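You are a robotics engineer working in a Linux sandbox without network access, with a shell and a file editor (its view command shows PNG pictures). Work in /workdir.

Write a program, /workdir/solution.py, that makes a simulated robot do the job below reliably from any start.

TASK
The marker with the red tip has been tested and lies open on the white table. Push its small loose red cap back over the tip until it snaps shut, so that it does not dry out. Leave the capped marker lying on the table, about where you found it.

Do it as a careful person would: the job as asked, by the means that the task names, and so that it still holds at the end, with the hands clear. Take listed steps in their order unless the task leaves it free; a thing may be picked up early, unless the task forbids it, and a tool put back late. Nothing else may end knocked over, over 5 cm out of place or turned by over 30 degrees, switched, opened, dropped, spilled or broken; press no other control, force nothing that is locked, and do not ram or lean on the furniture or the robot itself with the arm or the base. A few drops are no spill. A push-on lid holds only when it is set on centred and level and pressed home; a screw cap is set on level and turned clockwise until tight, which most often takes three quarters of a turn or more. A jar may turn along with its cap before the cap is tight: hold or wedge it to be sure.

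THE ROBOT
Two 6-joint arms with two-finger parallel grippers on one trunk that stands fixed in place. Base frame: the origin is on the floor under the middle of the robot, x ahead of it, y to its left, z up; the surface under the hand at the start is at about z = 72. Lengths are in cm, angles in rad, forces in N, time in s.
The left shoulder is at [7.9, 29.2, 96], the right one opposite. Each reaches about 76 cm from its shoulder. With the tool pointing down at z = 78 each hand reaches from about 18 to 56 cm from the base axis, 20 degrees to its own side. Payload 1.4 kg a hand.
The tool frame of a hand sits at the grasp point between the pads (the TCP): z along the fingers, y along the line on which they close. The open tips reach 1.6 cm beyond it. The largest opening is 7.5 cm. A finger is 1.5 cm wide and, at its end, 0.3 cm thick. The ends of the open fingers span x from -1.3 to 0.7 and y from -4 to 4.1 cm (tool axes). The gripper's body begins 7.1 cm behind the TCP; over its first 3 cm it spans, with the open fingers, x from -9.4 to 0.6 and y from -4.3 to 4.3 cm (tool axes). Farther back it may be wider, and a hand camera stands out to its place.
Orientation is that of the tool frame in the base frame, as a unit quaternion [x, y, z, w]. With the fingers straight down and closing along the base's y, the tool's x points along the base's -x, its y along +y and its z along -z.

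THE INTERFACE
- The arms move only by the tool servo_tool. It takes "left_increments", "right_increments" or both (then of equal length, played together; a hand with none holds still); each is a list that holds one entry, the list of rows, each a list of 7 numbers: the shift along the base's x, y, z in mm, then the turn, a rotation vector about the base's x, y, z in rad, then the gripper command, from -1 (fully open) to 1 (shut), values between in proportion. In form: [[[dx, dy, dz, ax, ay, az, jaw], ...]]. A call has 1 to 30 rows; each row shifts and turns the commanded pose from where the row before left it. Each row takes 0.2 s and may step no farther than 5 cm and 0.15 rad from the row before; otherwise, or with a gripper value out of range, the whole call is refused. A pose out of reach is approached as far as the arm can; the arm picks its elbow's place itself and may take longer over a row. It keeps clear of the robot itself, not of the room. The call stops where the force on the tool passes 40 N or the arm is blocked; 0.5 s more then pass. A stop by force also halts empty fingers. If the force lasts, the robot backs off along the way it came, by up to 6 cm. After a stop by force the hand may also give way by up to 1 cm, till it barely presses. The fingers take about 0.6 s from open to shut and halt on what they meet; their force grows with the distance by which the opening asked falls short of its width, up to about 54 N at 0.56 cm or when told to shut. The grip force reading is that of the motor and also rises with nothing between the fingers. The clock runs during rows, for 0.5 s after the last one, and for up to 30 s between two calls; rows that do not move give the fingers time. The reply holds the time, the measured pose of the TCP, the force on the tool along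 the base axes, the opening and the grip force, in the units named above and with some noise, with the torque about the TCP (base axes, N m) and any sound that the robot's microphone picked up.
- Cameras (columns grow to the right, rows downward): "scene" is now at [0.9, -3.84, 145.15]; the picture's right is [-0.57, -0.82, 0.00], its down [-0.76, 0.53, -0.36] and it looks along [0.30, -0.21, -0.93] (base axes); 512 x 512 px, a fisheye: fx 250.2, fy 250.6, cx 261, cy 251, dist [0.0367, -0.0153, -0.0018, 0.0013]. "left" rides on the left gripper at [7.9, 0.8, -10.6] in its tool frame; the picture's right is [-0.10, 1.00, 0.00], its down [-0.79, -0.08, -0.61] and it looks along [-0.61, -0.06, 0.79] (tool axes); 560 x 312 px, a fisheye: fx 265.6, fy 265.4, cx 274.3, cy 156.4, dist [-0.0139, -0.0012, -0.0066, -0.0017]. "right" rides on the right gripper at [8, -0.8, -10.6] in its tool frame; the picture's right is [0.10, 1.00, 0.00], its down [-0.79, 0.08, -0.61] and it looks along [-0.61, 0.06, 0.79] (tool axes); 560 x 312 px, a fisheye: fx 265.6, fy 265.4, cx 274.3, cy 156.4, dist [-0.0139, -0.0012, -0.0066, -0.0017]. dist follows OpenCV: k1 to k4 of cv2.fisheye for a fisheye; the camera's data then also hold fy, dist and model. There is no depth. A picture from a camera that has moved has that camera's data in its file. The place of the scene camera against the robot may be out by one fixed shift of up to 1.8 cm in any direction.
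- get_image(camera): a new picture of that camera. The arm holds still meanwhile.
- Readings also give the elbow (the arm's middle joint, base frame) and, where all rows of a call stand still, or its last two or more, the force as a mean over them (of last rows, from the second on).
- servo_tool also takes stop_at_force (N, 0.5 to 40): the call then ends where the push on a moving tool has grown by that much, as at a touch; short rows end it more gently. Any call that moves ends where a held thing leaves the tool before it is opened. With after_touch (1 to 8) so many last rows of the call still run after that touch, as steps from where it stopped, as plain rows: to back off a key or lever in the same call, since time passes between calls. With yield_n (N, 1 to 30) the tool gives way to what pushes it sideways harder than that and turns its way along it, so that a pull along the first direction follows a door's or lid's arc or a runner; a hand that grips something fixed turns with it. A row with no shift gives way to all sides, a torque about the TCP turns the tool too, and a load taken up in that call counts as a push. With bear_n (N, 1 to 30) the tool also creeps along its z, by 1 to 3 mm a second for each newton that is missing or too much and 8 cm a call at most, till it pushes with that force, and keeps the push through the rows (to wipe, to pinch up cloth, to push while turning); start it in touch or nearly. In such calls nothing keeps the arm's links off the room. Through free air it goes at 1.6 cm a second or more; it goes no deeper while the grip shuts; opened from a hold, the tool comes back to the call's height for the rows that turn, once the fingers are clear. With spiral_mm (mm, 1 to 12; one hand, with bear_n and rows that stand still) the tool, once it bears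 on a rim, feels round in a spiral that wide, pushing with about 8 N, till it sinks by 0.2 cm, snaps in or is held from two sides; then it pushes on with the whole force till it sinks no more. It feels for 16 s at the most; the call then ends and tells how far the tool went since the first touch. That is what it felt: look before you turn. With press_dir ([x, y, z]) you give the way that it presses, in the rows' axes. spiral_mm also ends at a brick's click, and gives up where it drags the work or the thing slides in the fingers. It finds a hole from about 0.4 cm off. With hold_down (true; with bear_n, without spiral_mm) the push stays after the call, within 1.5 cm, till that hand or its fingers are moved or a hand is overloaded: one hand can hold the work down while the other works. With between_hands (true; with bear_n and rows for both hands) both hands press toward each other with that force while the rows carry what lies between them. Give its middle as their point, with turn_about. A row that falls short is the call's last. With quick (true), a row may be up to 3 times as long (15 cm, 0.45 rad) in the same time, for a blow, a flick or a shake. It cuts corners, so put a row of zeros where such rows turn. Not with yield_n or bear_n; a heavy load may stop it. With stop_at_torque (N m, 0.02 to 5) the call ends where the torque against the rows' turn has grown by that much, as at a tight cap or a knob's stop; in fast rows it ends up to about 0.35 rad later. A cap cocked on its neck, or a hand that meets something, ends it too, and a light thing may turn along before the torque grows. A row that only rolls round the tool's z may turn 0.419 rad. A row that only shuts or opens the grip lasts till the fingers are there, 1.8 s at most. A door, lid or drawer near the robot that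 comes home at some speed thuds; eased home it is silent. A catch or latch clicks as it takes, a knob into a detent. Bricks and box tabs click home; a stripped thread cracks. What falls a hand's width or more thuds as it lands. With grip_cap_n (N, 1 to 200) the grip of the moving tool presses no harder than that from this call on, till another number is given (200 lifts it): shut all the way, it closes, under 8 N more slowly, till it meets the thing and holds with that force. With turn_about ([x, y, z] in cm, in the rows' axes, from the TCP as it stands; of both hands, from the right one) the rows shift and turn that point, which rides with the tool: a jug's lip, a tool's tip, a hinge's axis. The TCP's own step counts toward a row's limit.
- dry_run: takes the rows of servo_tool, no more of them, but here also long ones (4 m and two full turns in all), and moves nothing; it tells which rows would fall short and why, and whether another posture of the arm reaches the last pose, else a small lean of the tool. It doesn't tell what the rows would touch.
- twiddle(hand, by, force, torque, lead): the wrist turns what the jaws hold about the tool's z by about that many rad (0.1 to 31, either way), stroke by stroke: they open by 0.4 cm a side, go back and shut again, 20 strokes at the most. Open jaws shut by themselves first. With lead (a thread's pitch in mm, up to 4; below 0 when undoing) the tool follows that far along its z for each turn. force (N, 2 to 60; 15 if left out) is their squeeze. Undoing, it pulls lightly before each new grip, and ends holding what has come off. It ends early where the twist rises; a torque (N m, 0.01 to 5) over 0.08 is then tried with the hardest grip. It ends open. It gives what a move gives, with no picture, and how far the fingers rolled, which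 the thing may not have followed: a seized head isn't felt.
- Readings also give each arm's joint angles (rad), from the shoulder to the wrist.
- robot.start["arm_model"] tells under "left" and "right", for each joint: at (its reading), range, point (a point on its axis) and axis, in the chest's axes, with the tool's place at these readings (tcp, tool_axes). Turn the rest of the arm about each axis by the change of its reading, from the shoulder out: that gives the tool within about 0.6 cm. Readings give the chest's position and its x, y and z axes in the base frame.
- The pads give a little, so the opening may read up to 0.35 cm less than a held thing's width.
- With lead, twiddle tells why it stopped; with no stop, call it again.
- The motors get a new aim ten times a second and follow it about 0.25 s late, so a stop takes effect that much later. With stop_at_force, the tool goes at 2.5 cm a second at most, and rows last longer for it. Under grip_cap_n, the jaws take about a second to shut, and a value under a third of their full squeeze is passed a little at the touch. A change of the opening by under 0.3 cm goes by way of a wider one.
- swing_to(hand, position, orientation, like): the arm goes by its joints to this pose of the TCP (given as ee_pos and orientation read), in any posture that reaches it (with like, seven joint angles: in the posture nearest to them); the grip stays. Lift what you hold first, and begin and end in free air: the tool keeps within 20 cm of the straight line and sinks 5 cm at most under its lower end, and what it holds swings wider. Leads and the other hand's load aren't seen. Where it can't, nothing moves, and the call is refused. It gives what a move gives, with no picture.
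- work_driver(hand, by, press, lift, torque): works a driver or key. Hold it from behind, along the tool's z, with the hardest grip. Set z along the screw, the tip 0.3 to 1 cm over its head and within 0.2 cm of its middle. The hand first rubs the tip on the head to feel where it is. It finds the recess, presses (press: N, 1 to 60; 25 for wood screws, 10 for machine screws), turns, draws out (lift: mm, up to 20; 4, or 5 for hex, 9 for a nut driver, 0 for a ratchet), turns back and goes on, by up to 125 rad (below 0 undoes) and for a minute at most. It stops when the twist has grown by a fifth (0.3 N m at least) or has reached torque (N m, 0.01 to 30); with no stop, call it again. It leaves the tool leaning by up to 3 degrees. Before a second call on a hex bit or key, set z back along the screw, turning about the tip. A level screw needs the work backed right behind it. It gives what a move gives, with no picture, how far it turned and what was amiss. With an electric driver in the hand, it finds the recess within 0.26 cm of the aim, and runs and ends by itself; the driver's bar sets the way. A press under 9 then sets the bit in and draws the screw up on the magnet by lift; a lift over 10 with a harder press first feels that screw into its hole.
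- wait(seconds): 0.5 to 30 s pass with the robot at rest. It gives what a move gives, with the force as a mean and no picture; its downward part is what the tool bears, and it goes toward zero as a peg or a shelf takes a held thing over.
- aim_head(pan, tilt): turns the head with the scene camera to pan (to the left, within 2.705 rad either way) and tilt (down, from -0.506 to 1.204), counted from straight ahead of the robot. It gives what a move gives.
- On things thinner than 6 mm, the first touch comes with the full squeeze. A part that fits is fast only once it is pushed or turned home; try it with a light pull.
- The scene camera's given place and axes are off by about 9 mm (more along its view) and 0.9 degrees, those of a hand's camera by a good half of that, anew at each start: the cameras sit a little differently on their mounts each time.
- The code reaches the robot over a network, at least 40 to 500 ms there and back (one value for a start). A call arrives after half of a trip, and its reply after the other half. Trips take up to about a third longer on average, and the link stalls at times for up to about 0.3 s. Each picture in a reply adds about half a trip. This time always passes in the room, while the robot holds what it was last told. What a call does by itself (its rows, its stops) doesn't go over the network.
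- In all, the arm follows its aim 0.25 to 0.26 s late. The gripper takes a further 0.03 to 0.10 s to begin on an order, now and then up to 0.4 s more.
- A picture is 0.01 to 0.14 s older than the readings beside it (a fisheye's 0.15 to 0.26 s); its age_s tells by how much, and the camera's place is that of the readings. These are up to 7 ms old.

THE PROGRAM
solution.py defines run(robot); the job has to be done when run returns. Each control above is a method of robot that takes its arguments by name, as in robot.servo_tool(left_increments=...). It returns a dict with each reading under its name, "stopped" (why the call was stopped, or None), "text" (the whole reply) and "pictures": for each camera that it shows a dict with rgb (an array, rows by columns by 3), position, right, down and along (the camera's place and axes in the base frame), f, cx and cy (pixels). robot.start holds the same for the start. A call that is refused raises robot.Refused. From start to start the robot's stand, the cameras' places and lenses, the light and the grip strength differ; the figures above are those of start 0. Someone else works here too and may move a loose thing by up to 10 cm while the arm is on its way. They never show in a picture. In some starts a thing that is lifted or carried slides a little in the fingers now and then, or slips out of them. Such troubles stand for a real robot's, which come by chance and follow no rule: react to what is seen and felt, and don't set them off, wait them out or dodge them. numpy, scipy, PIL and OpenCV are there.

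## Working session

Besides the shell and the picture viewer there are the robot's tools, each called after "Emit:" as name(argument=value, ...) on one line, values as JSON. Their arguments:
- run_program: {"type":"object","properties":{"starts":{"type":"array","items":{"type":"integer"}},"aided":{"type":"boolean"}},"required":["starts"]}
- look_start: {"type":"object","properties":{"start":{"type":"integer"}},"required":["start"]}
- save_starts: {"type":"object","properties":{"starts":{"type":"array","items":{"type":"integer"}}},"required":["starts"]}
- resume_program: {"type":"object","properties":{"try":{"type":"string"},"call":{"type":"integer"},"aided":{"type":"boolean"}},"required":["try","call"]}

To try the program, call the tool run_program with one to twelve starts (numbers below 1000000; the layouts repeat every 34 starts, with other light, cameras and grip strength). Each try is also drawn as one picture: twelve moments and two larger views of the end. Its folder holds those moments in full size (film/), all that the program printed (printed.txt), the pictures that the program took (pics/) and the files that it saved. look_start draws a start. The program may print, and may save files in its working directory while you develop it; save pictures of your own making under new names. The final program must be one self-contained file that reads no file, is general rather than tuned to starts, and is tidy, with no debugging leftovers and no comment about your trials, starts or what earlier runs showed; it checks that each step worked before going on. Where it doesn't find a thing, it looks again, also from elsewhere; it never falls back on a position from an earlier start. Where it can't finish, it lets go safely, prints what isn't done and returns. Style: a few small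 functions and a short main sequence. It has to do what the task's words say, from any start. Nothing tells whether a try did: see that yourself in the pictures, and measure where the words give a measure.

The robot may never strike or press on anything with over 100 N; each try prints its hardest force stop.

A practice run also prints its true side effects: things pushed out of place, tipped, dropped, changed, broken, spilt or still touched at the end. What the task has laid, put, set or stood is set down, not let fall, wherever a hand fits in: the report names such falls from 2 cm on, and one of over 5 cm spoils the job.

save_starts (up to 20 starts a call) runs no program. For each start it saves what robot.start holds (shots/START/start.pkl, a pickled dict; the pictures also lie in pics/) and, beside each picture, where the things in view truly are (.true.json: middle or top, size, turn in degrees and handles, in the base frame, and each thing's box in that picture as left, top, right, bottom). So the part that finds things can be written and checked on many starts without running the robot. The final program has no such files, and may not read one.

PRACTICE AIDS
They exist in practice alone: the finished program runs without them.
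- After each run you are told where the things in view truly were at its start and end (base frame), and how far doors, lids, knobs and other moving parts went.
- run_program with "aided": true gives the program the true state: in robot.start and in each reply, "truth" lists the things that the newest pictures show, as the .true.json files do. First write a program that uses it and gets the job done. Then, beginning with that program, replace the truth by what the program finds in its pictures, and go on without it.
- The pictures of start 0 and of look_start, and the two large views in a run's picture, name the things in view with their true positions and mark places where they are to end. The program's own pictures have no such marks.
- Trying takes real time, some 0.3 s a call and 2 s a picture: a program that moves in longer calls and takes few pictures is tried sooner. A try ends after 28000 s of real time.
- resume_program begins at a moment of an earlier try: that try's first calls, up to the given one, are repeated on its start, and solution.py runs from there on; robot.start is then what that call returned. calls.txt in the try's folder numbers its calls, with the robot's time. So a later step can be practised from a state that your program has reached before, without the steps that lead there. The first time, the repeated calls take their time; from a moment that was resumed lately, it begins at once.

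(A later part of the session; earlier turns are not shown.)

Emit:
run_program(starts=[0,2], aided=true)

```text
start 0: the program ran to its end; ended at 82 s after 73 calls; force stops 0; side effects: none; picture: runs/009_start0/film.png
truly, at the start (base frame, cm): marker middle [31.4, -10.0, 72.8], turned -90.0 degrees; refill pot cap middle [40.5, -27.5, 77.2], turned -2.0 degrees; ruler middle [38.8, 24.0, 72.1], turned -88.0 degrees; marker cap middle [38.0, 4.0, 73.7], turned -90.0 degrees; ink refill pot middle [40.5, -27.5, 74.8], turned -2.0 degrees; refill pot cap middle [41.0, -35.5, 77.2], turned -16.0 degrees; ink refill pot middle [41.0, -35.5, 74.8], turned -16.0 degrees; refill pot cap middle [40.0, -43.5, 77.2], turned -32.0 degrees; ink refill pot middle [40.0, -43.5, 74.8], turned -32.0 degrees; paper strip middle [63.1, 22.6, 72.4], its own corners [[48.2, 27.2, 72.0], [48.3, 17.9, 73.8], [78.0, 18.2, 73.3], [77.9, 27.6, 72.0]], 100% lying open; marker cap middle [37.8, 51.8, 73.2], turned 178.0 degrees; marker cap middle [44.1, 51.8, 73.2], turned 2.0 degrees
truly, at the end (base frame, cm): marker middle [31.9, -10.1, 72.8], turned -94.0 degrees; marker cap middle [26.4, -9.7, 72.9], turned 86.0 degrees; ruler middle [38.8, 24.0, 72.1], turned -88.0 degrees; refill pot cap middle [40.5, -27.5, 77.2], turned -2.0 degrees; ink refill pot middle [40.5, -27.5, 74.8], turned -2.0 degrees; refill pot cap middle [41.0, -35.5, 77.2], turned -16.0 degrees; ink refill pot middle [41.0, -35.5, 74.8], turned -16.0 degrees; refill pot cap middle [40.0, -43.5, 77.2], turned -32.0 degrees; ink refill pot middle [40.0, -43.5, 74.8], turned -32.0 degrees; paper strip middle [63.1, 22.6, 72.4], its own corners [[48.2, 27.2, 72.0], [48.3, 17.9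, 73.8], [78.0, 18.2, 73.3], [77.9, 27.6, 72.0]], 100% lying open; marker cap middle [37.8, 51.8, 73.2], turned 178.0 degrees; marker cap middle [44.1, 51.8, 73.2], turned 2.0 degrees; marker middle [40.8, 56.7, 73.1], turned -2.0 degrees; marker middle [37.8, 57.3, 73.1], turned 178.0 degrees; tray of untested markers middle [42.5, 57.0, 72.7], turned -90.0 degrees
o [39.14 -8.27 79.2 ] err [ 0.13  0.13  0.1   0.12 -0.   -0.27] F [-4.0, -1.5, 0.7] w 1.43 40.0
  left to [36.87  0.2  82.41] err [ 0.04 -0.08 -0.04  0.08 -0.2  -0.41] F [-0.6, 1.7, 0.2] w 1.49 42.2
38 align left [('m', [40.0, -10.0, 78.0], -166.0, 66), ('c', [36.1, -1.4, 82.7], -17.0, 63)]
39 align right [('m', [40.0, -10.0, 78.0], -166.0, 66), ('c', [36.1, -1.4, 82.7], -17.0, 63)]
d [ 1.83 -0.4  -0.84] um [-0.22  0.89  0.41]
41 align left [('m', [40.0, -10.0, 78.0], -166.0, 66), ('c', [37.8, -2.1, 82.2], -17.0, 64)]
42 align right [('m', [40.0, -10.0, 78.0], -166.0, 66), ('c', [37.8, -2.1, 82.2], -17.0, 64)]
d [ 0.12  0.31 -0.36] um [-0.22  0.89  0.41]
44 align left [('m', [40.0, -10.0, 78.0], -166.0, 66), ('c', [37.8, -1.8, 81.7], -17.0, 63)]
45 align right [('m', [40.0, -10.0, 78.0], -166.0, 66), ('c', [37.8, -1.8, 81.7], -17.0, 63)]
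d [ 0.13 -0.    0.16] um [-0.22  0.89  0.41]
47 align left [('m', [40.0, -10.0, 78.0], -166.0, 66), ('c', [37.9, -1.8, 81.7], -17.0, 63)]
48 align right [('m', [40.0, -10.0, 78.0], -166.0, 66), ('c', [37.9, -1.8, 81.7], -17.0, 63)]
d [ 0.03 -0.    0.16] um [-0.22  0.89  0.41]
54 entered right [('m', [40.0, -10.0, 78.0], -166.0, 66), ('c', [38.5, -3.3, 81.0], -16.0, 63)]
  push 5.647832479416861 3.964074417430047 0.172306199344771
  push 5.0343143370628365 2.5416139314062556 -0.04893871528379388
  push 4.421569529327511 2.1983480238549507 -0.2814814236848398
  push 4.2365093905626585 6.293615226851036 -1.8332564993471578
      ['heard: snap']
  push 4.107216788397681 7.823326419757665 -1.585705239107009
SNAP 4
60 pushed right [('m', [40.2, -10.6, 77.7], -166.0, 67), ('c', [39.3, -5.6, 80.0], -16.0, 64)]
61 pushed left [('m', [40.2, -10.6, 77.7], -166.0, 67), ('c', [39.3, -5.6, 80.0], -16.0, 64)]
  grip left 3.78 0.0
  left to [38.48  1.42 82.04] err [-0.29 -0.28 -0.56  0.39  0.95 -0.21] F [2.9, -3.7, -6.3] w 3.78 67.4
65 free right [('m', [40.1, -10.3, 77.9], -166.0, 66), ('c', [39.2, -5.3, 80.1], -16.0, 66)]
  left to [30. 18. 88.] err [-0.07  0.37  0.6  -0.8  -0.    0.23] F [-0.8, 0.9, -0.3] w 3.78 70.5
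  right to [29.57 -9.96 77.61] err [-0.1   0.12 -0.03  0.23  0.    0.23] F [2.7, 1.1, -2.7] w 1.43 74.5
  right to [29.57 -9.96 74.11] err [ 0.39  0.28  0.69  0.46 -1.25  0.35] F [0.7, 0.5, 2.1] w 1.43 76.0
  grip right 4.12 0.1
  right to [28.57 -9.96 81.6 ] err [-0.35 -0.64 -0.9  -0.91  1.03  0.11] F [-0.1, -1.2, -2.2] w 4.12 81.8
73 done right [('m', [31.9, -10.1, 72.8], -94.0, 90), ('c', [26.4, -9.7, 72.9], 86.0, 90)]

start 2: the program ran to its end; ended at 86 s after 70 calls; force stops 0; side effects: none; picture: runs/009_start2/film.png
truly, at the start (base frame, cm): marker middle [36.4, -15.0, 72.8], turned -90.0 degrees; refill pot cap middle [45.5, -32.5, 77.2], turned -2.0 degrees; ink refill pot middle [45.5, -32.5, 74.8], turned -2.0 degrees; refill pot cap middle [46.0, -40.5, 77.2], turned -16.0 degrees; marker cap middle [43.0, -1.0, 73.7], turned -90.0 degrees; ink refill pot middle [46.0, -40.5, 74.8], turned -16.0 degrees; refill pot cap middle [45.0, -48.5, 77.2], turned -32.0 degrees; ruler middle [43.8, 19.0, 72.1], turned -88.0 degrees; ink refill pot middle [45.0, -48.5, 74.8], turned -32.0 degrees
truly, at the end (base frame, cm): marker middle [36.9, -14.4, 72.8], turned -88.0 degrees; marker cap middle [31.4, -14.6, 72.9], turned 91.0 degrees; ruler middle [43.8, 19.0, 72.1], turned -88.0 degrees; refill pot cap middle [45.5, -32.5, 77.2], turned -2.0 degrees; ink refill pot middle [45.5, -32.5, 74.8], turned -2.0 degrees; refill pot cap middle [46.0, -40.5, 77.2], turned -16.0 degrees; ink refill pot middle [46.0, -40.5, 74.8], turned -16.0 degrees; marker cap middle [42.8, 46.8, 73.2], turned 178.0 degrees; refill pot cap middle [45.0, -48.5, 77.2], turned -32.0 degrees; ink refill pot middle [45.0, -48.5, 74.8], turned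 -32.0 degrees; marker cap middle [49.1, 46.8, 73.2], turned 2.0 degrees; marker middle [45.8, 51.7, 73.1], turned -2.0 degrees; marker middle [42.8, 52.3, 73.1], turned 178.0 degrees; tray of untested markers middle [47.5, 52.0, 72.7], turned -90.0 degrees; paper strip middle [68.1, 17.6, 72.4], its own corners [[53.2, 22.2, 72.0], [53.3, 12.9, 73.8], [83.0, 13.2, 73.3], [82.9, 22.6, 72.0]], 100% lying open; marker middle [49.1, 52.3, 73.1], turned 2.0 degrees
 -0.17] F [-7.0, -1.6, 2.0] w 1.43 39.2
  left to [36.87  0.2  82.41] err [-0.09 -0.06 -0.02 -0.05 -0.08  0.04] F [-0.8, 1.2, 2.9] w 1.56 41.8
34 align left [('m', [39.5, -9.4, 77.5], -163.0, 63), ('c', [36.9, -0.4, 81.9], -12.0, 65)]
35 align right [('m', [39.5, -9.4, 77.5], -163.0, 63), ('c', [36.9, -0.4, 81.9], -12.0, 65)]
d [ 0.22 -1.04 -0.23] um [-0.26  0.85  0.45]
37 align left [('m', [39.5, -9.4, 77.5], -163.0, 63), ('c', [37.3, -1.5, 82.0], -12.0, 65)]
38 align right [('m', [39.5, -9.4, 77.5], -163.0, 63), ('c', [37.3, -1.5, 82.0], -12.0, 65)]
d [-0.18  0.06 -0.33] um [-0.26  0.85  0.45]
40 align left [('m', [39.5, -9.4, 77.5], -163.0, 63), ('c', [37.1, -1.5, 81.4], -12.0, 65)]
41 align right [('m', [39.5, -9.4, 77.5], -163.0, 63), ('c', [37.1, -1.5, 81.4], -12.0, 65)]
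d [0.02 0.06 0.27] um [-0.26  0.85  0.45]
43 align left [('m', [39.5, -9.4, 77.5], -163.0, 63), ('c', [37.1, -1.5, 81.4], -12.0, 65)]
44 align right [('m', [39.5, -9.4, 77.5], -163.0, 63), ('c', [37.1, -1.5, 81.4], -12.0, 65)]
d [0.02 0.06 0.27] um [-0.26  0.85  0.45]
50 entered right [('m', [39.5, -9.4, 77.5], -163.0, 63), ('c', [37.6, -2.8, 80.6], -13.0, 65)]
  push 5.77983151196239 3.3251590224971665 0.21114864231084207
  push 5.118654295471153 2.493107057887112 0.7465403161934745
  push 4.522780292800661 3.2071150700343867 -0.06905887386302367
  push 4.4364901586213925 4.948224793992483 0.7778621558259016
  push 4.3465879537245815 6.176541029626573 -1.810118989126676
      ['heard: snap']
  push 4.217547618064703 7.656791777745155 -2.1253014782951687
SNAP 5
57 pushed right [('m', [40.1, -10.5, 77.0], -164.0, 66), ('c', [38.7, -5.7, 79.3], -12.0, 65)]
58 pushed left [('m', [40.1, -10.6, 77.0], -164.0, 66), ('c', [38.7, -5.7, 79.3], -12.0, 65)]
  grip left 3.74 0.1
  left to [37.05  0.22 82.54] err [-0.3   0.03 -0.5   0.82  1.21  0.02] F [1.5, -2.3, -3.7] w 3.74 69.8
62 free right [('m', [39.7, -9.7, 77.3], -164.0, 64), ('c', [38.2, -4.9, 79.8], -11.0, 64)]
  left to [30. 18. 88.] err [-0.29  0.18  0.23 -0.46  0.34  0.34] F [-4.5, 2.2, -0.4] w 3.74 73.1
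  right to [ 34.47 -14.86  77.62] err [-0.    0.09  0.12  0.23  0.11  0.12] F [5.5, 1.9, -2.2] w 1.43 77.5
  right to [ 34.47 -14.86  74.12] err [ 0.27  0.18  0.64  0.35 -1.02 -0.  ] F [-0.1, 1.0, 2.1] w 1.43 79.1
  grip right 4.12 0.1
  right to [ 33.47 -14.87  81.61] err [-0.42 -0.52 -0.83 -0.8   1.25  0.34] F [0.9, -0.5, -1.8] w 4.12 84.9
70 done right [('m', [36.9, -14.4, 72.8], -88.0, 90), ('c', [31.4, -14.6, 72.9], 91.0, 90)]
```

```bash
cd /workdir; cat runs/009_start0/printed.txt | head -50
```

```text
  right to [ 30. -12.  88.] err [ 0.11  0.1   0.39  0.11 -0.63 -0.01] F [-0.2, -1.5, 1.2] w 7.5 1.7
  left to [36. 10. 88.] err [ 0.04  0.36  0.22  0.43 -0.48 -0.27] F [-1.0, 2.2, 0.8] w 7.5 1.7
2 survey right [('m', [31.4, -10.0, 72.8], -90.0, 90), ('c', [38.0, 4.0, 73.7], -90.0, 0)]
3 survey left [('m', [31.4, -10.0, 72.8], -90.0, 90), ('c', [38.0, 4.0, 73.7], -90.0, 0)]
  left to [30. 18. 88.] err [ 0.14 -0.71 -0.26 -0.46  0.8   0.23] F [3.9, -2.3, 0.0] w 7.5 4.0
  right to [ 28.3 -10.   79.8] err [ 0.04 -0.   -0.45 -0.23  1.14 -0.34] F [-0.1, -1.9, 0.0] w 7.5 5.4
6 mhover right [('m', [31.4, -10.0, 72.8], -90.0, 90), ('c', [38.0, 4.0, 73.7], -90.0, 0)]
  right to [ 29.3 -10.   75.3] err [-0.23 -0.14 -0.16 -0.    0.23  0.11] F [-4.5, -2.4, 1.5] w 4.09 8.1
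9 mnear right [('m', [31.4, -10.0, 72.8], -90.0, 90), ('c', [38.0, 4.0, 73.7], -90.0, 0)]
  right to [ 29.3 -10.   73.9] err [ 0.15  0.09 -0.06  0.23 -0.23 -0.  ] F [-1.2, -0.3, 1.3] w 4.09 10.6
  touch [29.54 -9.86 73.62] [-2.5, -0.7, 3.9]
13 mopen right [('m', [31.4, -10.0, 72.8], -90.0, 90), ('c', [38.0, 4.0, 73.7], -90.0, 0)]
  grip right 1.43 54.0
15 mgrip right [('m', [31.4, -10.4, 72.8], -95.0, 91), ('c', [38.0, 4.0, 73.7], -90.0, 0)]
  right to [29.57 -9.96 77.61] err [-0.28 -0.23 -1.09 -0.46  0.68 -0.  ] F [0.8, -0.7, -2.5] w 1.43 16.6
17 mlift right [('m', [31.1, -10.6, 75.7], -95.0, 91), ('c', [38.0, 4.0, 73.7], -90.0, 0)]
  right to [ 37.14 -16.27  80.7 ] err [ 0.13  0.03 -0.01 -1.02 -0.21 -0.04] F [5.5, 0.5, -1.8] w 1.43 20.1
  left to [36.16  5.54 81.38] err [-0.02  0.55  0.39 -0.38 -0.52  0.64] F [0.2, 0.0, 0.6] w 7.5 22.2
20 chover left [('m', [37.9, -17.8, 79.5], -166.0, 67), ('c', [38.0, 4.0, 73.7], -90.0, 0)]
  left to [37.21  4.66 77.62] err [ 0.14 -0.22  0.15 -0.28 -0.03 -0.39] F [-1.5, 2.3, 1.2] w 4.09 25.1
23 cnear left [('m', [37.9, -17.8, 79.5], -166.0, 67), ('c', [38.0, 4.0, 73.7], -90.0, 0)]
  left to [38.   4.  74.8] err [ 0.19 -0.13 -0.06  0.08 -0.25 -0.06] F [-0.3, -0.8, 0.7] w 4.09 29.0
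27 copen left [('m', [37.9, -17.8, 79.5], -166.0, 67), ('c', [38.0, 4.0, 73.7], -90.0, 0)]
  grip left 1.49 53.8
29 cgrip left [('m', [37.9, -17.8, 79.5], -166.0, 67), ('c', [37.7, 3.6, 73.8], -90.0, 5)]
  left to [38.   4.  79.8] err [-0.7   0.52 -1.08  0.99  1.27  0.01] F [-1.1, 0.8, -2.9] w 1.49 33.1
31 clift left [('m', [37.9, -17.8, 79.5], -166.0, 67), ('c', [36.7, 4.3, 77.6], -90.0, 5)]
  left to [36.4   1.95 83.25] err [ 0.05 -0.06  0.03 -0.04 -0.06  0.33] F [0.8, -0.8, 5.0] w 1.49 37.7
  right to [39.14 -8.27 79.2 ] err [ 0.13  0.13  0.1   0.12 -0.   -0.27] F [-4.0, -1.5, 0.7] w 1.43 40.0
  left to [36.87  0.2  82.41] err [ 0.04 -0.08 -0.04  0.08 -0.2  -0.41] F [-0.6, 1.7, 0.2] w 1.49 42.2
38 align left [('m', [40.0, -10.0, 78.0], -166.0, 66), ('c', [36.1, -1.4, 82.7], -17.0, 63)]
39 align right [('m', [40.0, -10.0, 78.0], -166.0, 66), ('c', [36.1, -1.4, 82.7], -17.0, 63)]
d [ 1.83 -0.4  -0.84] um [-0.22  0.89  0.41]
41 align left [('m', [40.0, -10.0, 78.0], -166.0, 66), ('c', [37.8, -2.1, 82.2], -17.0, 64)]
42 align right [('m', [40.0, -10.0, 78.0], -166.0, 66), ('c', [37.8, -2.1, 82.2], -17.0, 64)]
d [ 0.12  0.31 -0.36] um [-0.22  0.89  0.41]
44 align left [('m', [40.0, -10.0, 78.0], -166.0, 66), ('c', [37.8, -1.8, 81.7], -17.0, 63)]
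45 align right [('m', [40.0, -10.0, 78.0], -166.0, 66), ('c', [37.8, -1.8, 81.7], -17.0, 63)]
d [ 0.13 -0.    0.16] um [-0.22  0.89  0.41]
47 align left [('m', [40.0, -10.0, 78.0], -166.0, 66), ('c', [37.9, -1.8, 81.7], -17.0, 63)]
48 align right [('m', [40.0, -10.0, 78.0], -166.0, 66), ('c', [37.9, -1.8, 81.7], -17.0, 63)]
d [ 0.03 -0.    0.16] um [-0.22  0.89  0.41]
54 entered right [('m', [40.0, -10.0, 78.0], -166.0, 66), ('c', [38.5, -3.3, 81.0], -16.0, 63)]
  push 5.647832479416861 3.964074417430047 0.172306199344771
  push 5.0343143370628365 2.5416139314062556 -0.04893871528379388
  push 4.421569529327511 2.1983480238549507 -0.2814814236848398
  push 4.2365093905626585 6.293615226851036 -1.8332564993471578
      ['heard: snap']
  push 4.107216788397681 7.823326419757665 -1.585705239107009
SNAP 4
```

Emit:
run_program(starts=[3,4,5,6,7,8,9,10,11,12,13,14], aided=true)

```text
start 3: the program ran to its end; ended at 79 s after 76 calls; force stops 0; side effects: none; picture: runs/010_start3/film.png
truly, at the start (base frame, cm): marker middle [41.4, -10.0, 72.8], turned -90.0 degrees; refill pot cap middle [50.5, -27.5, 77.2], turned -2.0 degrees; ink refill pot middle [50.5, -27.5, 74.8], turned -2.0 degrees; refill pot cap middle [51.0, -35.5, 77.2], turned -16.0 degrees; ink refill pot middle [51.0, -35.5, 74.8], turned -16.0 degrees; refill pot cap middle [50.0, -43.5, 77.2], turned -32.0 degrees; marker cap middle [48.0, 4.0, 73.7], turned -90.0 degrees; ink refill pot middle [50.0, -43.5, 74.8], turned -32.0 degrees; ruler middle [48.8, 24.0, 72.1], turned -88.0 degrees
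truly, at the end (base frame, cm): marker middle [42.0, -10.2, 72.8], turned -91.0 degrees; marker cap middle [36.0, -10.1, 72.8], turned 99.0 degrees; refill pot cap middle [50.5, -27.5, 77.2], turned -2.0 degrees; ink refill pot middle [50.5, -27.5, 74.8], turned -2.0 degrees; ruler middle [48.8, 24.0, 72.1], turned -88.0 degrees; refill pot cap middle [51.0, -35.5, 77.2], turned -16.0 degrees; ink refill pot middle [51.0, -35.5, 74.8], turned -16.0 degrees; refill pot cap middle [50.0, -43.5, 77.2], turned -32.0 degrees; ink refill pot middle [50.0, -43.5, 74.8], turned -32.0 degrees; marker cap middle [47.8, 51.8, 73.2], turned 178.0 degrees; marker cap middle [54.1, 51.8, 73.2], turned 2.0 degrees
24 -0.13] F [-1.5, 2.0, 3.2] w 1.5 38.8
38 align left [('m', [39.8, -10.3, 77.6], -168.0, 67), ('c', [36.9, -1.0, 81.7], -19.0, 65)]
39 align right [('m', [39.8, -10.3, 77.6], -168.0, 67), ('c', [36.9, -1.0, 81.7], -19.0, 65)]
d [ 1.05 -0.97 -0.41] um [-0.19  0.9   0.39]
41 align left [('m', [39.8, -10.3, 77.6], -168.0, 67), ('c', [38.1, -2.0, 81.6], -19.0, 65)]
42 align right [('m', [39.8, -10.3, 77.6], -168.0, 67), ('c', [38.1, -2.0, 81.6], -19.0, 65)]
d [-0.15  0.03 -0.31] um [-0.19  0.9   0.39]
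44 align left [('m', [39.8, -10.3, 77.6], -168.0, 67), ('c', [37.9, -1.9, 81.0], -19.0, 65)]
45 align right [('m', [39.8, -10.3, 77.6], -168.0, 67), ('c', [37.9, -1.9, 81.0], -19.0, 65)]
d [ 0.05 -0.07  0.29] um [-0.19  0.9   0.39]
47 align left [('m', [39.8, -10.3, 77.6], -168.0, 67), ('c', [37.9, -2.0, 81.0], -19.0, 65)]
48 align right [('m', [39.8, -10.3, 77.6], -168.0, 67), ('c', [37.9, -2.0, 81.0], -19.0, 65)]
d [0.05 0.03 0.29] um [-0.19  0.9   0.39]
54 entered right [('m', [39.9, -10.4, 77.5], -168.0, 68), ('c', [38.2, -3.5, 80.2], -19.0, 64)]
  push 6.162070157856815 4.689784639963262 -1.0560537729357835
  push 6.096709920227812 6.787064760268888 -1.7014830309349522
  push 6.039164305168595 9.484345908052527 -2.135138002850907
  push 4.286042519855278 3.4296950053433632 -0.6487828094283008
  push 4.164824705064447 7.733526729326214 -1.7475923493675418
  push 4.0543653498668855 8.462336250327862 -2.9869508744357613
  push 4.018894112120216 8.115000622400618 -3.161375898352634
  push 3.9574411857761085 10.653259668578398 -4.4084358845763605
63 pushed right [('m', [40.7, -12.4, 76.8], -169.0, 72), ('c', [39.7, -7.3, 78.6], -18.0, 65)]
64 pushed left [('m', [40.7, -12.4, 76.8], -169.0, 72), ('c', [39.7, -7.3, 78.6], -18.0, 65)]
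  grip left 3.71 0.1
  left to [38.   -0.72 81.78] err [-0.7  -0.15 -1.12  1.11  1.93 -0.08] F [1.8, -2.4, -4.7] w 3.71 65.0
68 free right [('m', [40.0, -10.6, 77.4], -168.0, 68), ('c', [38.9, -5.0, 79.4], -8.0, 81)]
  left to [30. 18. 88.] err [-0.06 -0.08  0.75 -1.37  0.11 -0.57] F [-2.6, -0.1, -2.0] w 3.71 68.0
  right to [39.34 -9.72 77.56] err [-0.27 -0.1  -0.57 -0.57  1.02  0.12] F [2.9, 1.3, -2.0] w 1.42 71.8
  right to [39.34 -9.72 74.06] err [ 0.57  0.35  1.21  1.03 -1.82  0.33] F [-0.8, -0.7, 1.9] w 1.42 73.0
  grip right 4.13 0.0
  right to [38.34 -9.73 81.56] err [-0.46 -0.45 -1.19 -0.69  1.25  0.35] F [1.3, -0.4, -1.4] w 4.13 78.5
76 done right [('m', [42.0, -10.2, 72.8], -91.0, 90), ('c', [36.0, -10.1, 72.8], 99.0, 91)]

start 4: the program ran to its end; ended at 79 s after 75 calls; force stops 0; side effects: none; picture: runs/010_start4/film.png
truly, at the start (base frame, cm): marker middle [31.4, -10.0, 72.8], turned -90.0 degrees; marker cap middle [38.0, 4.0, 73.7], turned -90.0 degrees; ruler middle [38.8, 24.0, 72.1], turned -88.0 degrees; refill pot cap middle [40.5, -27.5, 77.2], turned -2.0 degrees; ink refill pot middle [40.5, -27.5, 74.8], turned -2.0 degrees; refill pot cap middle [41.0, -35.5, 77.2], turned -16.0 degrees; paper strip middle [63.1, 22.6, 72.4], its own corners [[48.2, 27.2, 72.0], [48.3, 17.9, 73.8], [78.0, 18.2, 73.3], [77.9, 27.6, 72.0]], 100% lying open; ink refill pot middle [41.0, -35.5, 74.8], turned -16.0 degrees; refill pot cap middle [40.0, -43.5, 77.2], turned -32.0 degrees; ink refill pot middle [40.0, -43.5, 74.8], turned -32.0 degrees; marker cap middle [37.8, 51.8, 73.2], turned 178.0 degrees; marker cap middle [44.1, 51.8, 73.2], turned 2.0 degrees
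truly, at the end (base frame, cm): marker middle [32.0, -10.4, 72.8], turned -94.0 degrees; ruler middle [38.8, 24.0, 72.1], turned -88.0 degrees; refill pot cap middle [40.5, -27.5, 77.2], turned -2.0 degrees; ink refill pot middle [40.5, -27.5, 74.8], turned -2.0 degrees; marker cap middle [49.7, -6.7, 72.8], turned -127.0 degrees; refill pot cap middle [41.0, -35.5, 77.2], turned -16.0 degrees; ink refill pot middle [41.0, -35.5, 74.8], turned -16.0 degrees; refill pot cap middle [40.0, -43.5, 77.2], turned -32.0 degrees; ink refill pot middle [40.0, -43.5, 74.8], turned -32.0 degrees; paper strip middle [63.1, 22.6, 72.4], its own corners [[48.2, 27.2, 72.0], [48.3, 17.9, 73.8], [78.0, 18.2, 73.3], [77.9, 27.6, 72.0]], 100% lying open; marker cap middle [37.8, 51.8, 73.2], turned 178.0 degrees; marker cap middle [44.1, 51.8, 73.2], turned 2.0 degrees; marker middle [40.8, 56.7, 73.1], turned -2.0 degrees; marker middle [37.8, 57.3, 73.1], turned 178.0 degrees; tray of untested markers middle [42.5, 57.0, 72.7], turned -90.0 degrees
-0.01 -0.02 -0.25  0.02  0.08] F [-1.2, 2.3, 1.7] w 1.54 37.0
37 align left [('m', [39.7, -10.2, 77.3], 176.0, 68), ('c', [37.6, -0.4, 81.6], -11.0, 64)]
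38 align right [('m', [39.7, -10.2, 77.3], 176.0, 68), ('c', [37.6, -0.4, 81.6], -11.0, 64)]
d [ 2.2  -1.29 -0.71] um [0.06 0.92 0.37]
40 align left [('m', [39.7, -10.2, 77.3], 176.0, 68), ('c', [39.9, -1.9, 81.3], -11.0, 65)]
41 align right [('m', [39.7, -10.2, 77.3], 176.0, 68), ('c', [39.9, -1.9, 81.3], -11.0, 65)]
d [-0.11  0.22 -0.43] um [0.06 0.92 0.37]
43 align left [('m', [39.7, -10.2, 77.3], 176.0, 68), ('c', [39.8, -1.8, 80.7], -11.0, 64)]
44 align right [('m', [39.7, -10.2, 77.3], 176.0, 67), ('c', [39.8, -1.8, 80.7], -11.0, 64)]
d [-0.01  0.05  0.31] um [0.06 0.92 0.39]
46 align left [('m', [39.7, -10.2, 77.3], 176.0, 67), ('c', [39.7, -1.8, 80.6], -12.0, 64)]
47 align right [('m', [39.7, -10.2, 77.3], 176.0, 67), ('c', [39.7, -1.8, 80.6], -12.0, 64)]
d [0.09 0.05 0.41] um [0.06 0.92 0.39]
53 entered right [('m', [39.8, -10.2, 77.3], 176.0, 67), ('c', [39.7, -3.2, 80.0], -11.0, 64)]
  push 5.289887903651447 3.173362667207046 -1.2962241673227766
  push 4.728386003168152 2.4139423147327346 -1.655978889753824
  push 4.16191578229191 2.838746004568267 -0.8800999552761052
  push 3.9571099962382434 4.444995184001765 -1.0263287248554531
  push 3.5514587691002086 2.9729965514597403 -1.2660855560278401
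  push 3.093366637058229 3.6799915090266255 -1.0559107822293035
  push 2.6745151768178315 3.8926534500379595 -1.8307231152556753
  push 2.59393630290937 5.309630435257911 -3.0328364499872524
62 pushed right [('m', [39.5, -11.0, 76.7], 178.0, 70), ('c', [40.3, -6.8, 78.1], -10.0, 64)]
63 pushed left [('m', [39.5, -11.0, 76.7], 178.0, 70), ('c', [40.3, -6.8, 78.1], -10.0, 64)]
  grip left 3.75 0.1
  left to [37.74 -1.14 81.6 ] err [-0.39 -0.13 -0.55  0.44  1.34 -0.29] F [1.3, -1.8, -3.9] w 3.75 64.7
67 free right [('m', [39.5, -10.6, 77.0], 177.0, 68), ('c', [49.7, -6.7, 72.8], -127.0, 91)]
  left to [30. 18. 88.] err [-0.22 -0.11  0.67 -1.37 -0.   -0.46] F [-4.4, 0.7, -1.1] w 3.75 67.6
  right to [29.47 -9.71 77.72] err [-0.    0.06 -0.04  0.11  0.34  0.  ] F [2.6, 2.3, -2.0] w 1.43 71.3
  right to [29.47 -9.71 74.22] err [ 0.3   0.21  0.58  0.68 -1.25  0.11] F [0.7, 0.4, 2.8] w 1.43 72.8
  grip right 4.12 0.1
  right to [28.47 -9.71 81.72] err [-0.44 -0.53 -0.75 -1.14  1.25  0.8 ] F [0.0, -0.7, -2.5] w 4.12 78.2
75 done right [('m', [32.0, -10.4, 72.8], -94.0, 90), ('c', [49.7, -6.7, 72.8], -127.0, 91)]

start 5: the program ran to its end; ended at 62 s after 68 calls; force stops 0; side effects: none; picture: runs/010_start5/film.png
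truly, at the start (base frame, cm): marker middle [36.4, -10.0, 72.8], turned -90.0 degrees; refill pot cap middle [45.5, -27.5, 77.2], turned -2.0 degrees; ink refill pot middle [45.5, -27.5, 74.8], turned -2.0 degrees; marker cap middle [43.0, 4.0, 73.7], turned -90.0 degrees; refill pot cap middle [46.0, -35.5, 77.2], turned -16.0 degrees; ruler middle [43.8, 24.0, 72.1], turned -88.0 degrees; ink refill pot middle [46.0, -35.5, 74.8], turned -16.0 degrees; refill pot cap middle [45.0, -43.5, 77.2], turned -32.0 degrees; ink refill pot middle [45.0, -43.5, 74.8], turned -32.0 degrees; paper strip middle [68.1, 22.6, 72.4], its own corners [[53.2, 27.2, 72.0], [53.3, 17.9, 73.8], [83.0, 18.2, 73.3], [82.9, 27.6, 72.0]], 100% lying open
truly, at the end (base frame, cm): marker middle [36.7, -9.9, 72.8], turned -90.0 degrees; marker cap middle [31.2, -9.9, 72.9], turned 89.0 degrees; refill pot cap middle [45.5, -27.5, 77.2], turned -2.0 degrees; ink refill pot middle [45.5, -27.5, 74.8], turned -2.0 degrees; ruler middle [43.8, 24.0, 72.1], turned -88.0 degrees; refill pot cap middle [46.0, -35.5, 77.2], turned -16.0 degrees; ink refill pot middle [46.0, -35.5, 74.8], turned -16.0 degrees; refill pot cap middle [45.0, -43.5, 77.2], turned -32.0 degrees; ink refill pot middle [45.0, -43.5, 74.8], turned -32.0 degrees; marker cap middle [42.8, 51.8, 73.2], turned 178.0 degrees; paper strip middle [68.1, 22.6, 72.4], its own corners [[53.2, 27.2, 72.0], [53.3, 17.9, 73.8], [83.0, 18.2, 73.3], [82.9, 27.6, 72.0]], 100% lying open; marker cap middle [49.1, 51.8, 73.2], turned 2.0 degrees; marker middle [45.8, 56.7, 73.1], turned -2.0 degrees
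0.23] F [-0.4, 1.0, -2.7] w 1.54 25.3
30 clift left [('m', [37.6, -17.6, 79.0], -166.0, 67), ('c', [42.1, 4.6, 77.3], -90.0, 2)]
  left to [36.4   1.95 83.25] err [ 0.05  0.02 -0.06  0.21  0.18  0.37] F [0.4, -0.6, 3.1] w 1.54 29.0
  right to [39.14 -8.27 79.2 ] err [ 0.03  0.01  0.03 -0.12 -0.13 -0.21] F [-3.5, -1.0, 1.0] w 1.43 30.9
  left to [36.87  0.2  82.41] err [-0.09  0.07 -0.06 -0.09  0.1  -0.07] F [-1.1, 1.3, 1.7] w 1.54 32.7
37 align left [('m', [39.6, -9.6, 77.3], -167.0, 67), ('c', [36.7, -0.3, 82.0], -17.0, 65)]
38 align right [('m', [39.6, -9.6, 77.3], -167.0, 67), ('c', [36.7, -0.3, 82.0], -17.0, 65)]
d [ 0.93 -1.   -1.01] um [-0.21  0.9   0.39]
40 align left [('m', [39.6, -9.6, 77.3], -167.0, 67), ('c', [37.9, -1.3, 81.3], -17.0, 66)]
41 align right [('m', [39.6, -9.6, 77.3], -167.0, 67), ('c', [37.9, -1.3, 81.3], -17.0, 66)]
d [-0.28  0.02 -0.34] um [-0.21  0.9   0.39]
43 align left [('m', [39.6, -9.6, 77.3], -167.0, 67), ('c', [37.7, -1.4, 80.8], -17.0, 66)]
44 align right [('m', [39.6, -9.6, 77.3], -167.0, 67), ('c', [37.7, -1.4, 80.8], -17.0, 66)]
d [-0.08  0.12  0.16] um [-0.21  0.9   0.39]
49 entered right [('m', [39.6, -9.5, 77.3], -167.0, 67), ('c', [38.2, -3.1, 80.3], -16.0, 66)]
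  push 5.366563546455953 2.262531801581876 0.8671893007033822
  push 4.675070433144252 2.8145222570850508 -0.19093982500599435
  push 4.445809095907909 4.520911211720271 1.3289899574557522
  push 4.244355517948681 6.100475337961368 -0.44148931659978585
      ['heard: snap']
  push 4.086374794185292 6.091313495901592 -1.874366481292515
SNAP 4
55 pushed right [('m', [40.0, -10.4, 77.0], -168.0, 68), ('c', [38.9, -5.4, 79.1], -16.0, 66)]
56 pushed left [('m', [40.0, -10.4, 77.0], -168.0, 68), ('c', [38.9, -5.4, 79.1], -16.0, 66)]
  grip left 3.75 0.0
  left to [37.34  0.54 82.09] err [-0.37  0.06 -0.6   0.79  1.09  0.1 ] F [1.4, -1.4, -4.3] w 3.75 49.6
60 free right [('m', [39.7, -9.8, 77.2], -167.0, 67), ('c', [38.5, -4.8, 79.4], -15.0, 67)]
  left to [30. 18. 88.] err [ 0.08  0.05  0.56 -1.25 -0.11 -0.11] F [-1.7, 0.0, -0.3] w 3.75 52.3
  right to [34.73 -9.55 77.7 ] err [-0.02  0.09 -0.02  0.11 -0.23  0.23] F [6.5, 4.4, -3.0] w 1.43 55.8
  right to [34.73 -9.55 74.2 ] err [ 0.28  0.21  0.81  0.91 -1.26  0.22] F [-0.8, -1.3, 1.1] w 1.43 57.2
  grip right 4.12 0.0
  right to [33.73 -9.55 81.69] err [-0.29 -0.48 -0.89 -0.57  0.8   0.  ] F [-3.7, -2.6, -0.6] w 4.12 62.3
68 done right [('m', [36.7, -9.9, 72.8], -90.0, 90), ('c', [31.2, -9.9, 72.9], 89.0, 90)]

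start 6: the program ran to its end; ended at 88 s after 76 calls; force stops 0; side effects: none; picture: runs/010_start6/film.png
truly, at the start (base frame, cm): marker middle [36.4, -15.0, 72.8], turned -90.0 degrees; marker cap middle [43.0, -1.0, 73.7], turned -90.0 degrees; ruler middle [43.8, 19.0, 72.1], turned -88.0 degrees; refill pot cap middle [45.5, -32.5, 77.2], turned -2.0 degrees; ink refill pot middle [45.5, -32.5, 74.8], turned -2.0 degrees; refill pot cap middle [46.0, -40.5, 77.2], turned -16.0 degrees; ink refill pot middle [46.0, -40.5, 74.8], turned -16.0 degrees; paper strip middle [68.1, 17.6, 72.4], its own corners [[53.2, 22.2, 72.0], [53.3, 12.9, 73.8], [83.0, 13.2, 73.3], [82.9, 22.6, 72.0]], 100% lying open; refill pot cap middle [45.0, -48.5, 77.2], turned -32.0 degrees; marker cap middle [42.8, 46.8, 73.2], turned 178.0 degrees
truly, at the end (base frame, cm): marker middle [36.9, -14.1, 72.8], turned -85.0 degrees; marker cap middle [31.0, -14.6, 72.8], turned 95.0 degrees; ruler middle [43.8, 19.0, 72.1], turned -88.0 degrees; refill pot cap middle [45.5, -32.5, 77.2], turned -2.0 degrees; ink refill pot middle [45.5, -32.5, 74.8], turned -2.0 degrees; refill pot cap middle [46.0, -40.5, 77.2], turned -16.0 degrees; ink refill pot middle [46.0, -40.5, 74.8], turned -16.0 degrees; marker cap middle [42.8, 46.8, 73.2], turned 178.0 degrees; refill pot cap middle [45.0, -48.5, 77.2], turned -32.0 degrees; ink refill pot middle [45.0, -48.5, 74.8], turned -32.0 degrees; marker cap middle [49.1, 46.8, 73.2], turned 2.0 degrees; marker middle [45.8, 51.7, 73.1], turned -2.0 degrees; marker middle [42.8, 52.3, 73.1], turned 178.0 degrees; paper strip middle [68.1, 17.6, 72.4], its own corners [[53.2, 22.2, 72.0], [53.3, 12.9, 73.8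], [83.0, 13.2, 73.3], [82.9, 22.6, 72.0]], 100% lying open; tray of untested markers middle [47.5, 52.0, 72.7], turned -90.0 degrees; marker middle [49.1, 52.3, 73.1], turned 2.0 degrees
.2  -0.13  0.04] F [-2.2, 1.1, 1.3] w 1.54 43.5
38 align left [('m', [39.5, -9.3, 77.5], -158.0, 63), ('c', [36.6, -0.4, 82.4], -13.0, 66)]
39 align right [('m', [39.5, -9.3, 77.5], -158.0, 63), ('c', [36.6, -0.4, 82.4], -13.0, 66)]
d [-0.04 -1.12 -0.76] um [-0.33  0.83  0.45]
41 align left [('m', [39.5, -9.3, 77.5], -158.0, 63), ('c', [36.4, -1.5, 81.5], -14.0, 66)]
42 align right [('m', [39.5, -9.3, 77.5], -158.0, 63), ('c', [36.4, -1.5, 81.5], -14.0, 66)]
d [ 0.16 -0.02  0.14] um [-0.33  0.83  0.45]
44 align left [('m', [39.5, -9.3, 77.5], -158.0, 63), ('c', [36.7, -1.7, 81.7], -14.0, 66)]
45 align right [('m', [39.5, -9.3, 77.5], -158.0, 63), ('c', [36.7, -1.7, 81.7], -14.0, 66)]
d [-0.14  0.18 -0.06] um [-0.33  0.83  0.45]
47 align left [('m', [39.5, -9.3, 77.5], -158.0, 63), ('c', [36.7, -1.7, 81.7], -13.0, 66)]
48 align right [('m', [39.5, -9.3, 77.5], -158.0, 63), ('c', [36.7, -1.7, 81.7], -13.0, 66)]
d [-0.14  0.18 -0.06] um [-0.33  0.83  0.45]
54 entered right [('m', [39.5, -9.2, 77.5], -158.0, 63), ('c', [37.2, -2.9, 80.9], -13.0, 66)]
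  push 5.623540743704188 4.422994116803899 0.6970955848424678
  push 5.0341119755553025 4.06043775451083 0.5185730256412092
  push 4.455028756961077 4.4044504317704565 -0.16727196424080099
  push 4.328871389136356 5.443888100420604 0.2003961709515041
  push 4.211410236855782 6.464272312852014 -1.9038014643377197
  push 4.121367074517398 7.754874213885606 -1.3810052359223892
  push 4.033996822041736 10.69325785999648 -3.1456781420762505
  push 3.991705628839242 9.45853954668976 -3.923845839529855
63 pushed right [('m', [40.5, -11.3, 76.7], -160.0, 68), ('c', [38.9, -6.4, 78.8], -13.0, 67)]
64 pushed left [('m', [40.5, -11.3, 76.7], -160.0, 68), ('c', [38.9, -6.4, 78.8], -13.0, 67)]
  grip left 3.75 0.0
  left to [37.61 -0.52 81.32] err [-0.27 -0.08 -0.46  0.59  1.17 -0.15] F [1.2, -1.6, -3.4] w 3.75 72.8
68 free right [('m', [39.6, -9.4, 77.3], -158.0, 63), ('c', [37.8, -4.7, 79.7], 0.0, 68)]
  left to [30. 18. 88.] err [ 0.17 -0.19  0.63 -1.37 -0.46 -0.46] F [-3.9, 0.8, -2.0] w 3.75 76.2
  right to [ 34.39 -14.9   77.66] err [-0.15  0.1  -0.14 -0.    0.11  0.46] F [2.7, 2.7, -1.4] w 1.43 80.1
  right to [ 34.39 -14.9   74.16] err [ 0.42  0.21  0.7   0.68 -1.14  0.45] F [0.4, 1.0, 1.8] w 1.43 81.7
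  grip right 4.13 0.2
  right to [ 33.39 -14.9   81.66] err [-0.35 -0.42 -0.68 -0.57  1.03 -0.45] F [3.2, 0.7, -3.0] w 4.13 87.9
76 done right [('m', [36.9, -14.1, 72.8], -85.0, 90), ('c', [31.0, -14.6, 72.8], 95.0, 91)]

start 7: the program ran to its end; ended at 77 s after 76 calls; force stops 0; side effects: none; picture: runs/010_start7/film.png
truly, at the start (base frame, cm): marker middle [41.4, -10.0, 72.8], turned -90.0 degrees; refill pot cap middle [50.5, -27.5, 77.2], turned -2.0 degrees; marker cap middle [48.0, 4.0, 73.7], turned -90.0 degrees; ink refill pot middle [50.5, -27.5, 74.8], turned -2.0 degrees; refill pot cap middle [51.0, -35.5, 77.2], turned -16.0 degrees; ink refill pot middle [51.0, -35.5, 74.8], turned -16.0 degrees; ruler middle [48.8, 24.0, 72.1], turned -88.0 degrees; refill pot cap middle [50.0, -43.5, 77.2], turned -32.0 degrees; ink refill pot middle [50.0, -43.5, 74.8], turned -32.0 degrees
truly, at the end (base frame, cm): marker middle [42.4, -10.7, 72.8], turned -88.0 degrees; marker cap middle [36.7, -10.9, 72.8], turned 94.0 degrees; refill pot cap middle [50.5, -27.5, 77.2], turned -2.0 degrees; ink refill pot middle [50.5, -27.5, 74.8], turned -2.0 degrees; ruler middle [48.8, 24.0, 72.1], turned -88.0 degrees; refill pot cap middle [51.0, -35.5, 77.2], turned -16.0 degrees; ink refill pot middle [51.0, -35.5, 74.8], turned -16.0 degrees; refill pot cap middle [50.0, -43.5, 77.2], turned -32.0 degrees; ink refill pot middle [50.0, -43.5, 74.8], turned -32.0 degrees; marker cap middle [47.8, 51.8, 73.2], turned 178.0 degrees; marker cap middle [54.1, 51.8, 73.2], turned 2.0 degrees
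 F [-1.7, 0.9, 0.5] w 1.56 38.2
38 align left [('m', [39.8, -10.8, 77.8], -159.0, 65), ('c', [37.9, 0.0, 80.9], -22.0, 62)]
39 align right [('m', [39.8, -10.8, 77.8], -159.0, 65), ('c', [37.9, 0.0, 80.9], -22.0, 62)]
d [-0.96 -2.92  0.91] um [-0.32  0.85  0.42]
41 align left [('m', [39.8, -10.8, 77.8], -159.0, 65), ('c', [37.0, -2.6, 80.9], -23.0, 61)]
42 align right [('m', [39.8, -10.7, 77.8], -159.0, 65), ('c', [37.0, -2.6, 80.9], -23.0, 61)]
d [-0.05 -0.23  0.94] um [-0.32  0.85  0.42]
44 align left [('m', [39.8, -10.7, 77.8], -159.0, 65), ('c', [37.0, -2.9, 82.1], -23.0, 61)]
45 align right [('m', [39.8, -10.7, 77.8], -159.0, 65), ('c', [37.0, -2.9, 82.1], -23.0, 61)]
d [-0.05  0.07 -0.26] um [-0.32  0.85  0.42]
47 align left [('m', [39.8, -10.7, 77.8], -159.0, 65), ('c', [37.0, -2.9, 82.1], -22.0, 61)]
48 align right [('m', [39.8, -10.7, 77.8], -159.0, 65), ('c', [37.0, -2.9, 82.1], -22.0, 61)]
d [-0.05  0.07 -0.26] um [-0.32  0.85  0.42]
54 entered right [('m', [40.0, -11.1, 77.6], -159.0, 67), ('c', [37.8, -4.3, 81.4], -22.0, 61)]
  push 6.308091468742768 7.624512480333186 -1.8437071662641444
  push 6.19881463991349 7.790691004296173 -1.6349169413758822
  push 4.411383271774789 2.548028822234774 -0.8654620153701972
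  push 3.797875240077524 3.5830150630425557 -1.245254414106967
  push 3.708768552088409 8.353533403326928 -2.0287120357103574
  push 3.6137572807175675 7.852868024910135 -1.7197029997874256
  push 3.572464973659156 10.132234345546118 -3.4470984301936625
  push 3.5685519097214153 11.0173012579073 -4.699743644152986
63 pushed right [('m', [40.7, -12.6, 76.8], -161.0, 70), ('c', [39.4, -7.6, 78.9], -23.0, 60)]
64 pushed left [('m', [40.7, -12.6, 76.8], -161.0, 70), ('c', [39.4, -7.6, 78.9], -23.0, 60)]
  grip left 3.76 0.2
  left to [36.63 -2.51 83.58] err [-0.41 -0.38 -0.3   0.11  0.77 -0.16] F [1.5, -2.5, -3.8] w 3.76 63.4
68 free right [('m', [40.0, -10.9, 77.5], -159.0, 66), ('c', [38.6, -5.8, 79.7], -6.0, 72)]
  left to [30. 18. 88.] err [-0.03 -0.01  0.6  -1.14  0.11 -0.46] F [-3.3, -0.8, -0.5] w 3.76 66.3
  right to [ 39.42 -10.32  77.61] err [-0.38 -0.15 -0.59 -0.57  0.8  -0.  ] F [-0.8, 0.2, -1.1] w 1.44 70.0
  right to [ 39.42 -10.32  74.11] err [ 0.58  0.37  0.96  0.57 -1.36  0.24] F [3.1, 0.9, 0.1] w 1.44 71.3
  grip right 4.12 0.1
  right to [ 38.42 -10.33  81.61] err [-0.54 -0.64 -1.18 -0.92  1.59  0.22] F [-1.3, -1.2, -1.8] w 4.12 76.7
76 done right [('m', [42.4, -10.7, 72.8], -88.0, 90), ('c', [36.7, -10.9, 72.8], 94.0, 91)]

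start 8: the program ran to its end; ended at 64 s after 68 calls; force stops 0; side effects: none; picture: runs/010_start8/film.png
truly, at the start (base frame, cm): marker middle [31.4, -10.0, 72.8], turned -90.0 degrees; marker cap middle [38.0, 4.0, 73.7], turned -90.0 degrees; ruler middle [38.8, 24.0, 72.1], turned -88.0 degrees; refill pot cap middle [40.5, -27.5, 77.2], turned -2.0 degrees; ink refill pot middle [40.5, -27.5, 74.8], turned -2.0 degrees; refill pot cap middle [41.0, -35.5, 77.2], turned -16.0 degrees; ink refill pot middle [41.0, -35.5, 74.8], turned -16.0 degrees; refill pot cap middle [40.0, -43.5, 77.2], turned -32.0 degrees; paper strip middle [63.1, 22.6, 72.4], its own corners [[48.2, 27.2, 72.0], [48.3, 17.9, 73.8], [78.0, 18.2, 73.3], [77.9, 27.6, 72.0]], 100% lying open; ink refill pot middle [40.0, -43.5, 74.8], turned -32.0 degrees
truly, at the end (base frame, cm): marker middle [31.9, -9.9, 72.8], turned -86.0 degrees; marker cap middle [26.4, -10.3, 72.9], turned 94.0 degrees; ruler middle [38.8, 24.0, 72.1], turned -88.0 degrees; refill pot cap middle [40.5, -27.5, 77.2], turned -2.0 degrees; ink refill pot middle [40.5, -27.5, 74.8], turned -2.0 degrees; refill pot cap middle [41.0, -35.5, 77.2], turned -16.0 degrees; ink refill pot middle [41.0, -35.5, 74.8], turned -16.0 degrees; refill pot cap middle [40.0, -43.5, 77.2], turned -32.0 degrees; ink refill pot middle [40.0, -43.5, 74.8], turned -32.0 degrees; paper strip middle [63.1, 22.6, 72.4], its own corners [[48.2, 27.2, 72.0], [48.3, 17.9, 73.8], [78.0, 18.2, 73.3], [77.9, 27.6, 72.0]], 100% lying open; marker cap middle [37.8, 51.8, 73.2], turned 178.0 degrees; marker cap middle [44.1, 51.8, 73.2], turned 2.0 degrees; marker middle [40.8, 56.7, 73.1], turned -2.0 degrees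; marker middle [37.8, 57.3, 73.1], turned 178.0 degrees; tray of untested markers middle [42.5, 57.0, 72.7], turned -90.0 degrees
  left to [38.   4.  79.8] err [-0.38  0.51 -0.99  0.65  0.79  0.24] F [-0.6, -0.9, -2.7] w 1.51 26.8
31 clift left [('m', [37.5, -17.4, 79.4], -162.0, 66), ('c', [37.2, 4.4, 77.7], -90.0, 1)]
  left to [36.4   1.95 83.25] err [-0.05  0.02 -0.02  0.03 -0.3   0.36] F [1.5, -0.1, 2.7] w 1.51 30.7
  right to [39.14 -8.27 79.2 ] err [-0.   -0.08 -0.04  0.   -0.34 -0.34] F [-2.9, -2.2, 1.8] w 1.43 32.7
  left to [36.87  0.2  82.41] err [ 0.21 -0.13  0.19 -0.2  -0.42 -0.2 ] F [-1.4, 1.7, 2.8] w 1.51 34.7
38 align left [('m', [39.5, -9.9, 77.7], -163.0, 66), ('c', [36.8, -1.0, 82.5], -12.0, 67)]
39 align right [('m', [39.5, -9.9, 77.7], -163.0, 66), ('c', [36.8, -1.0, 82.5], -12.0, 67)]
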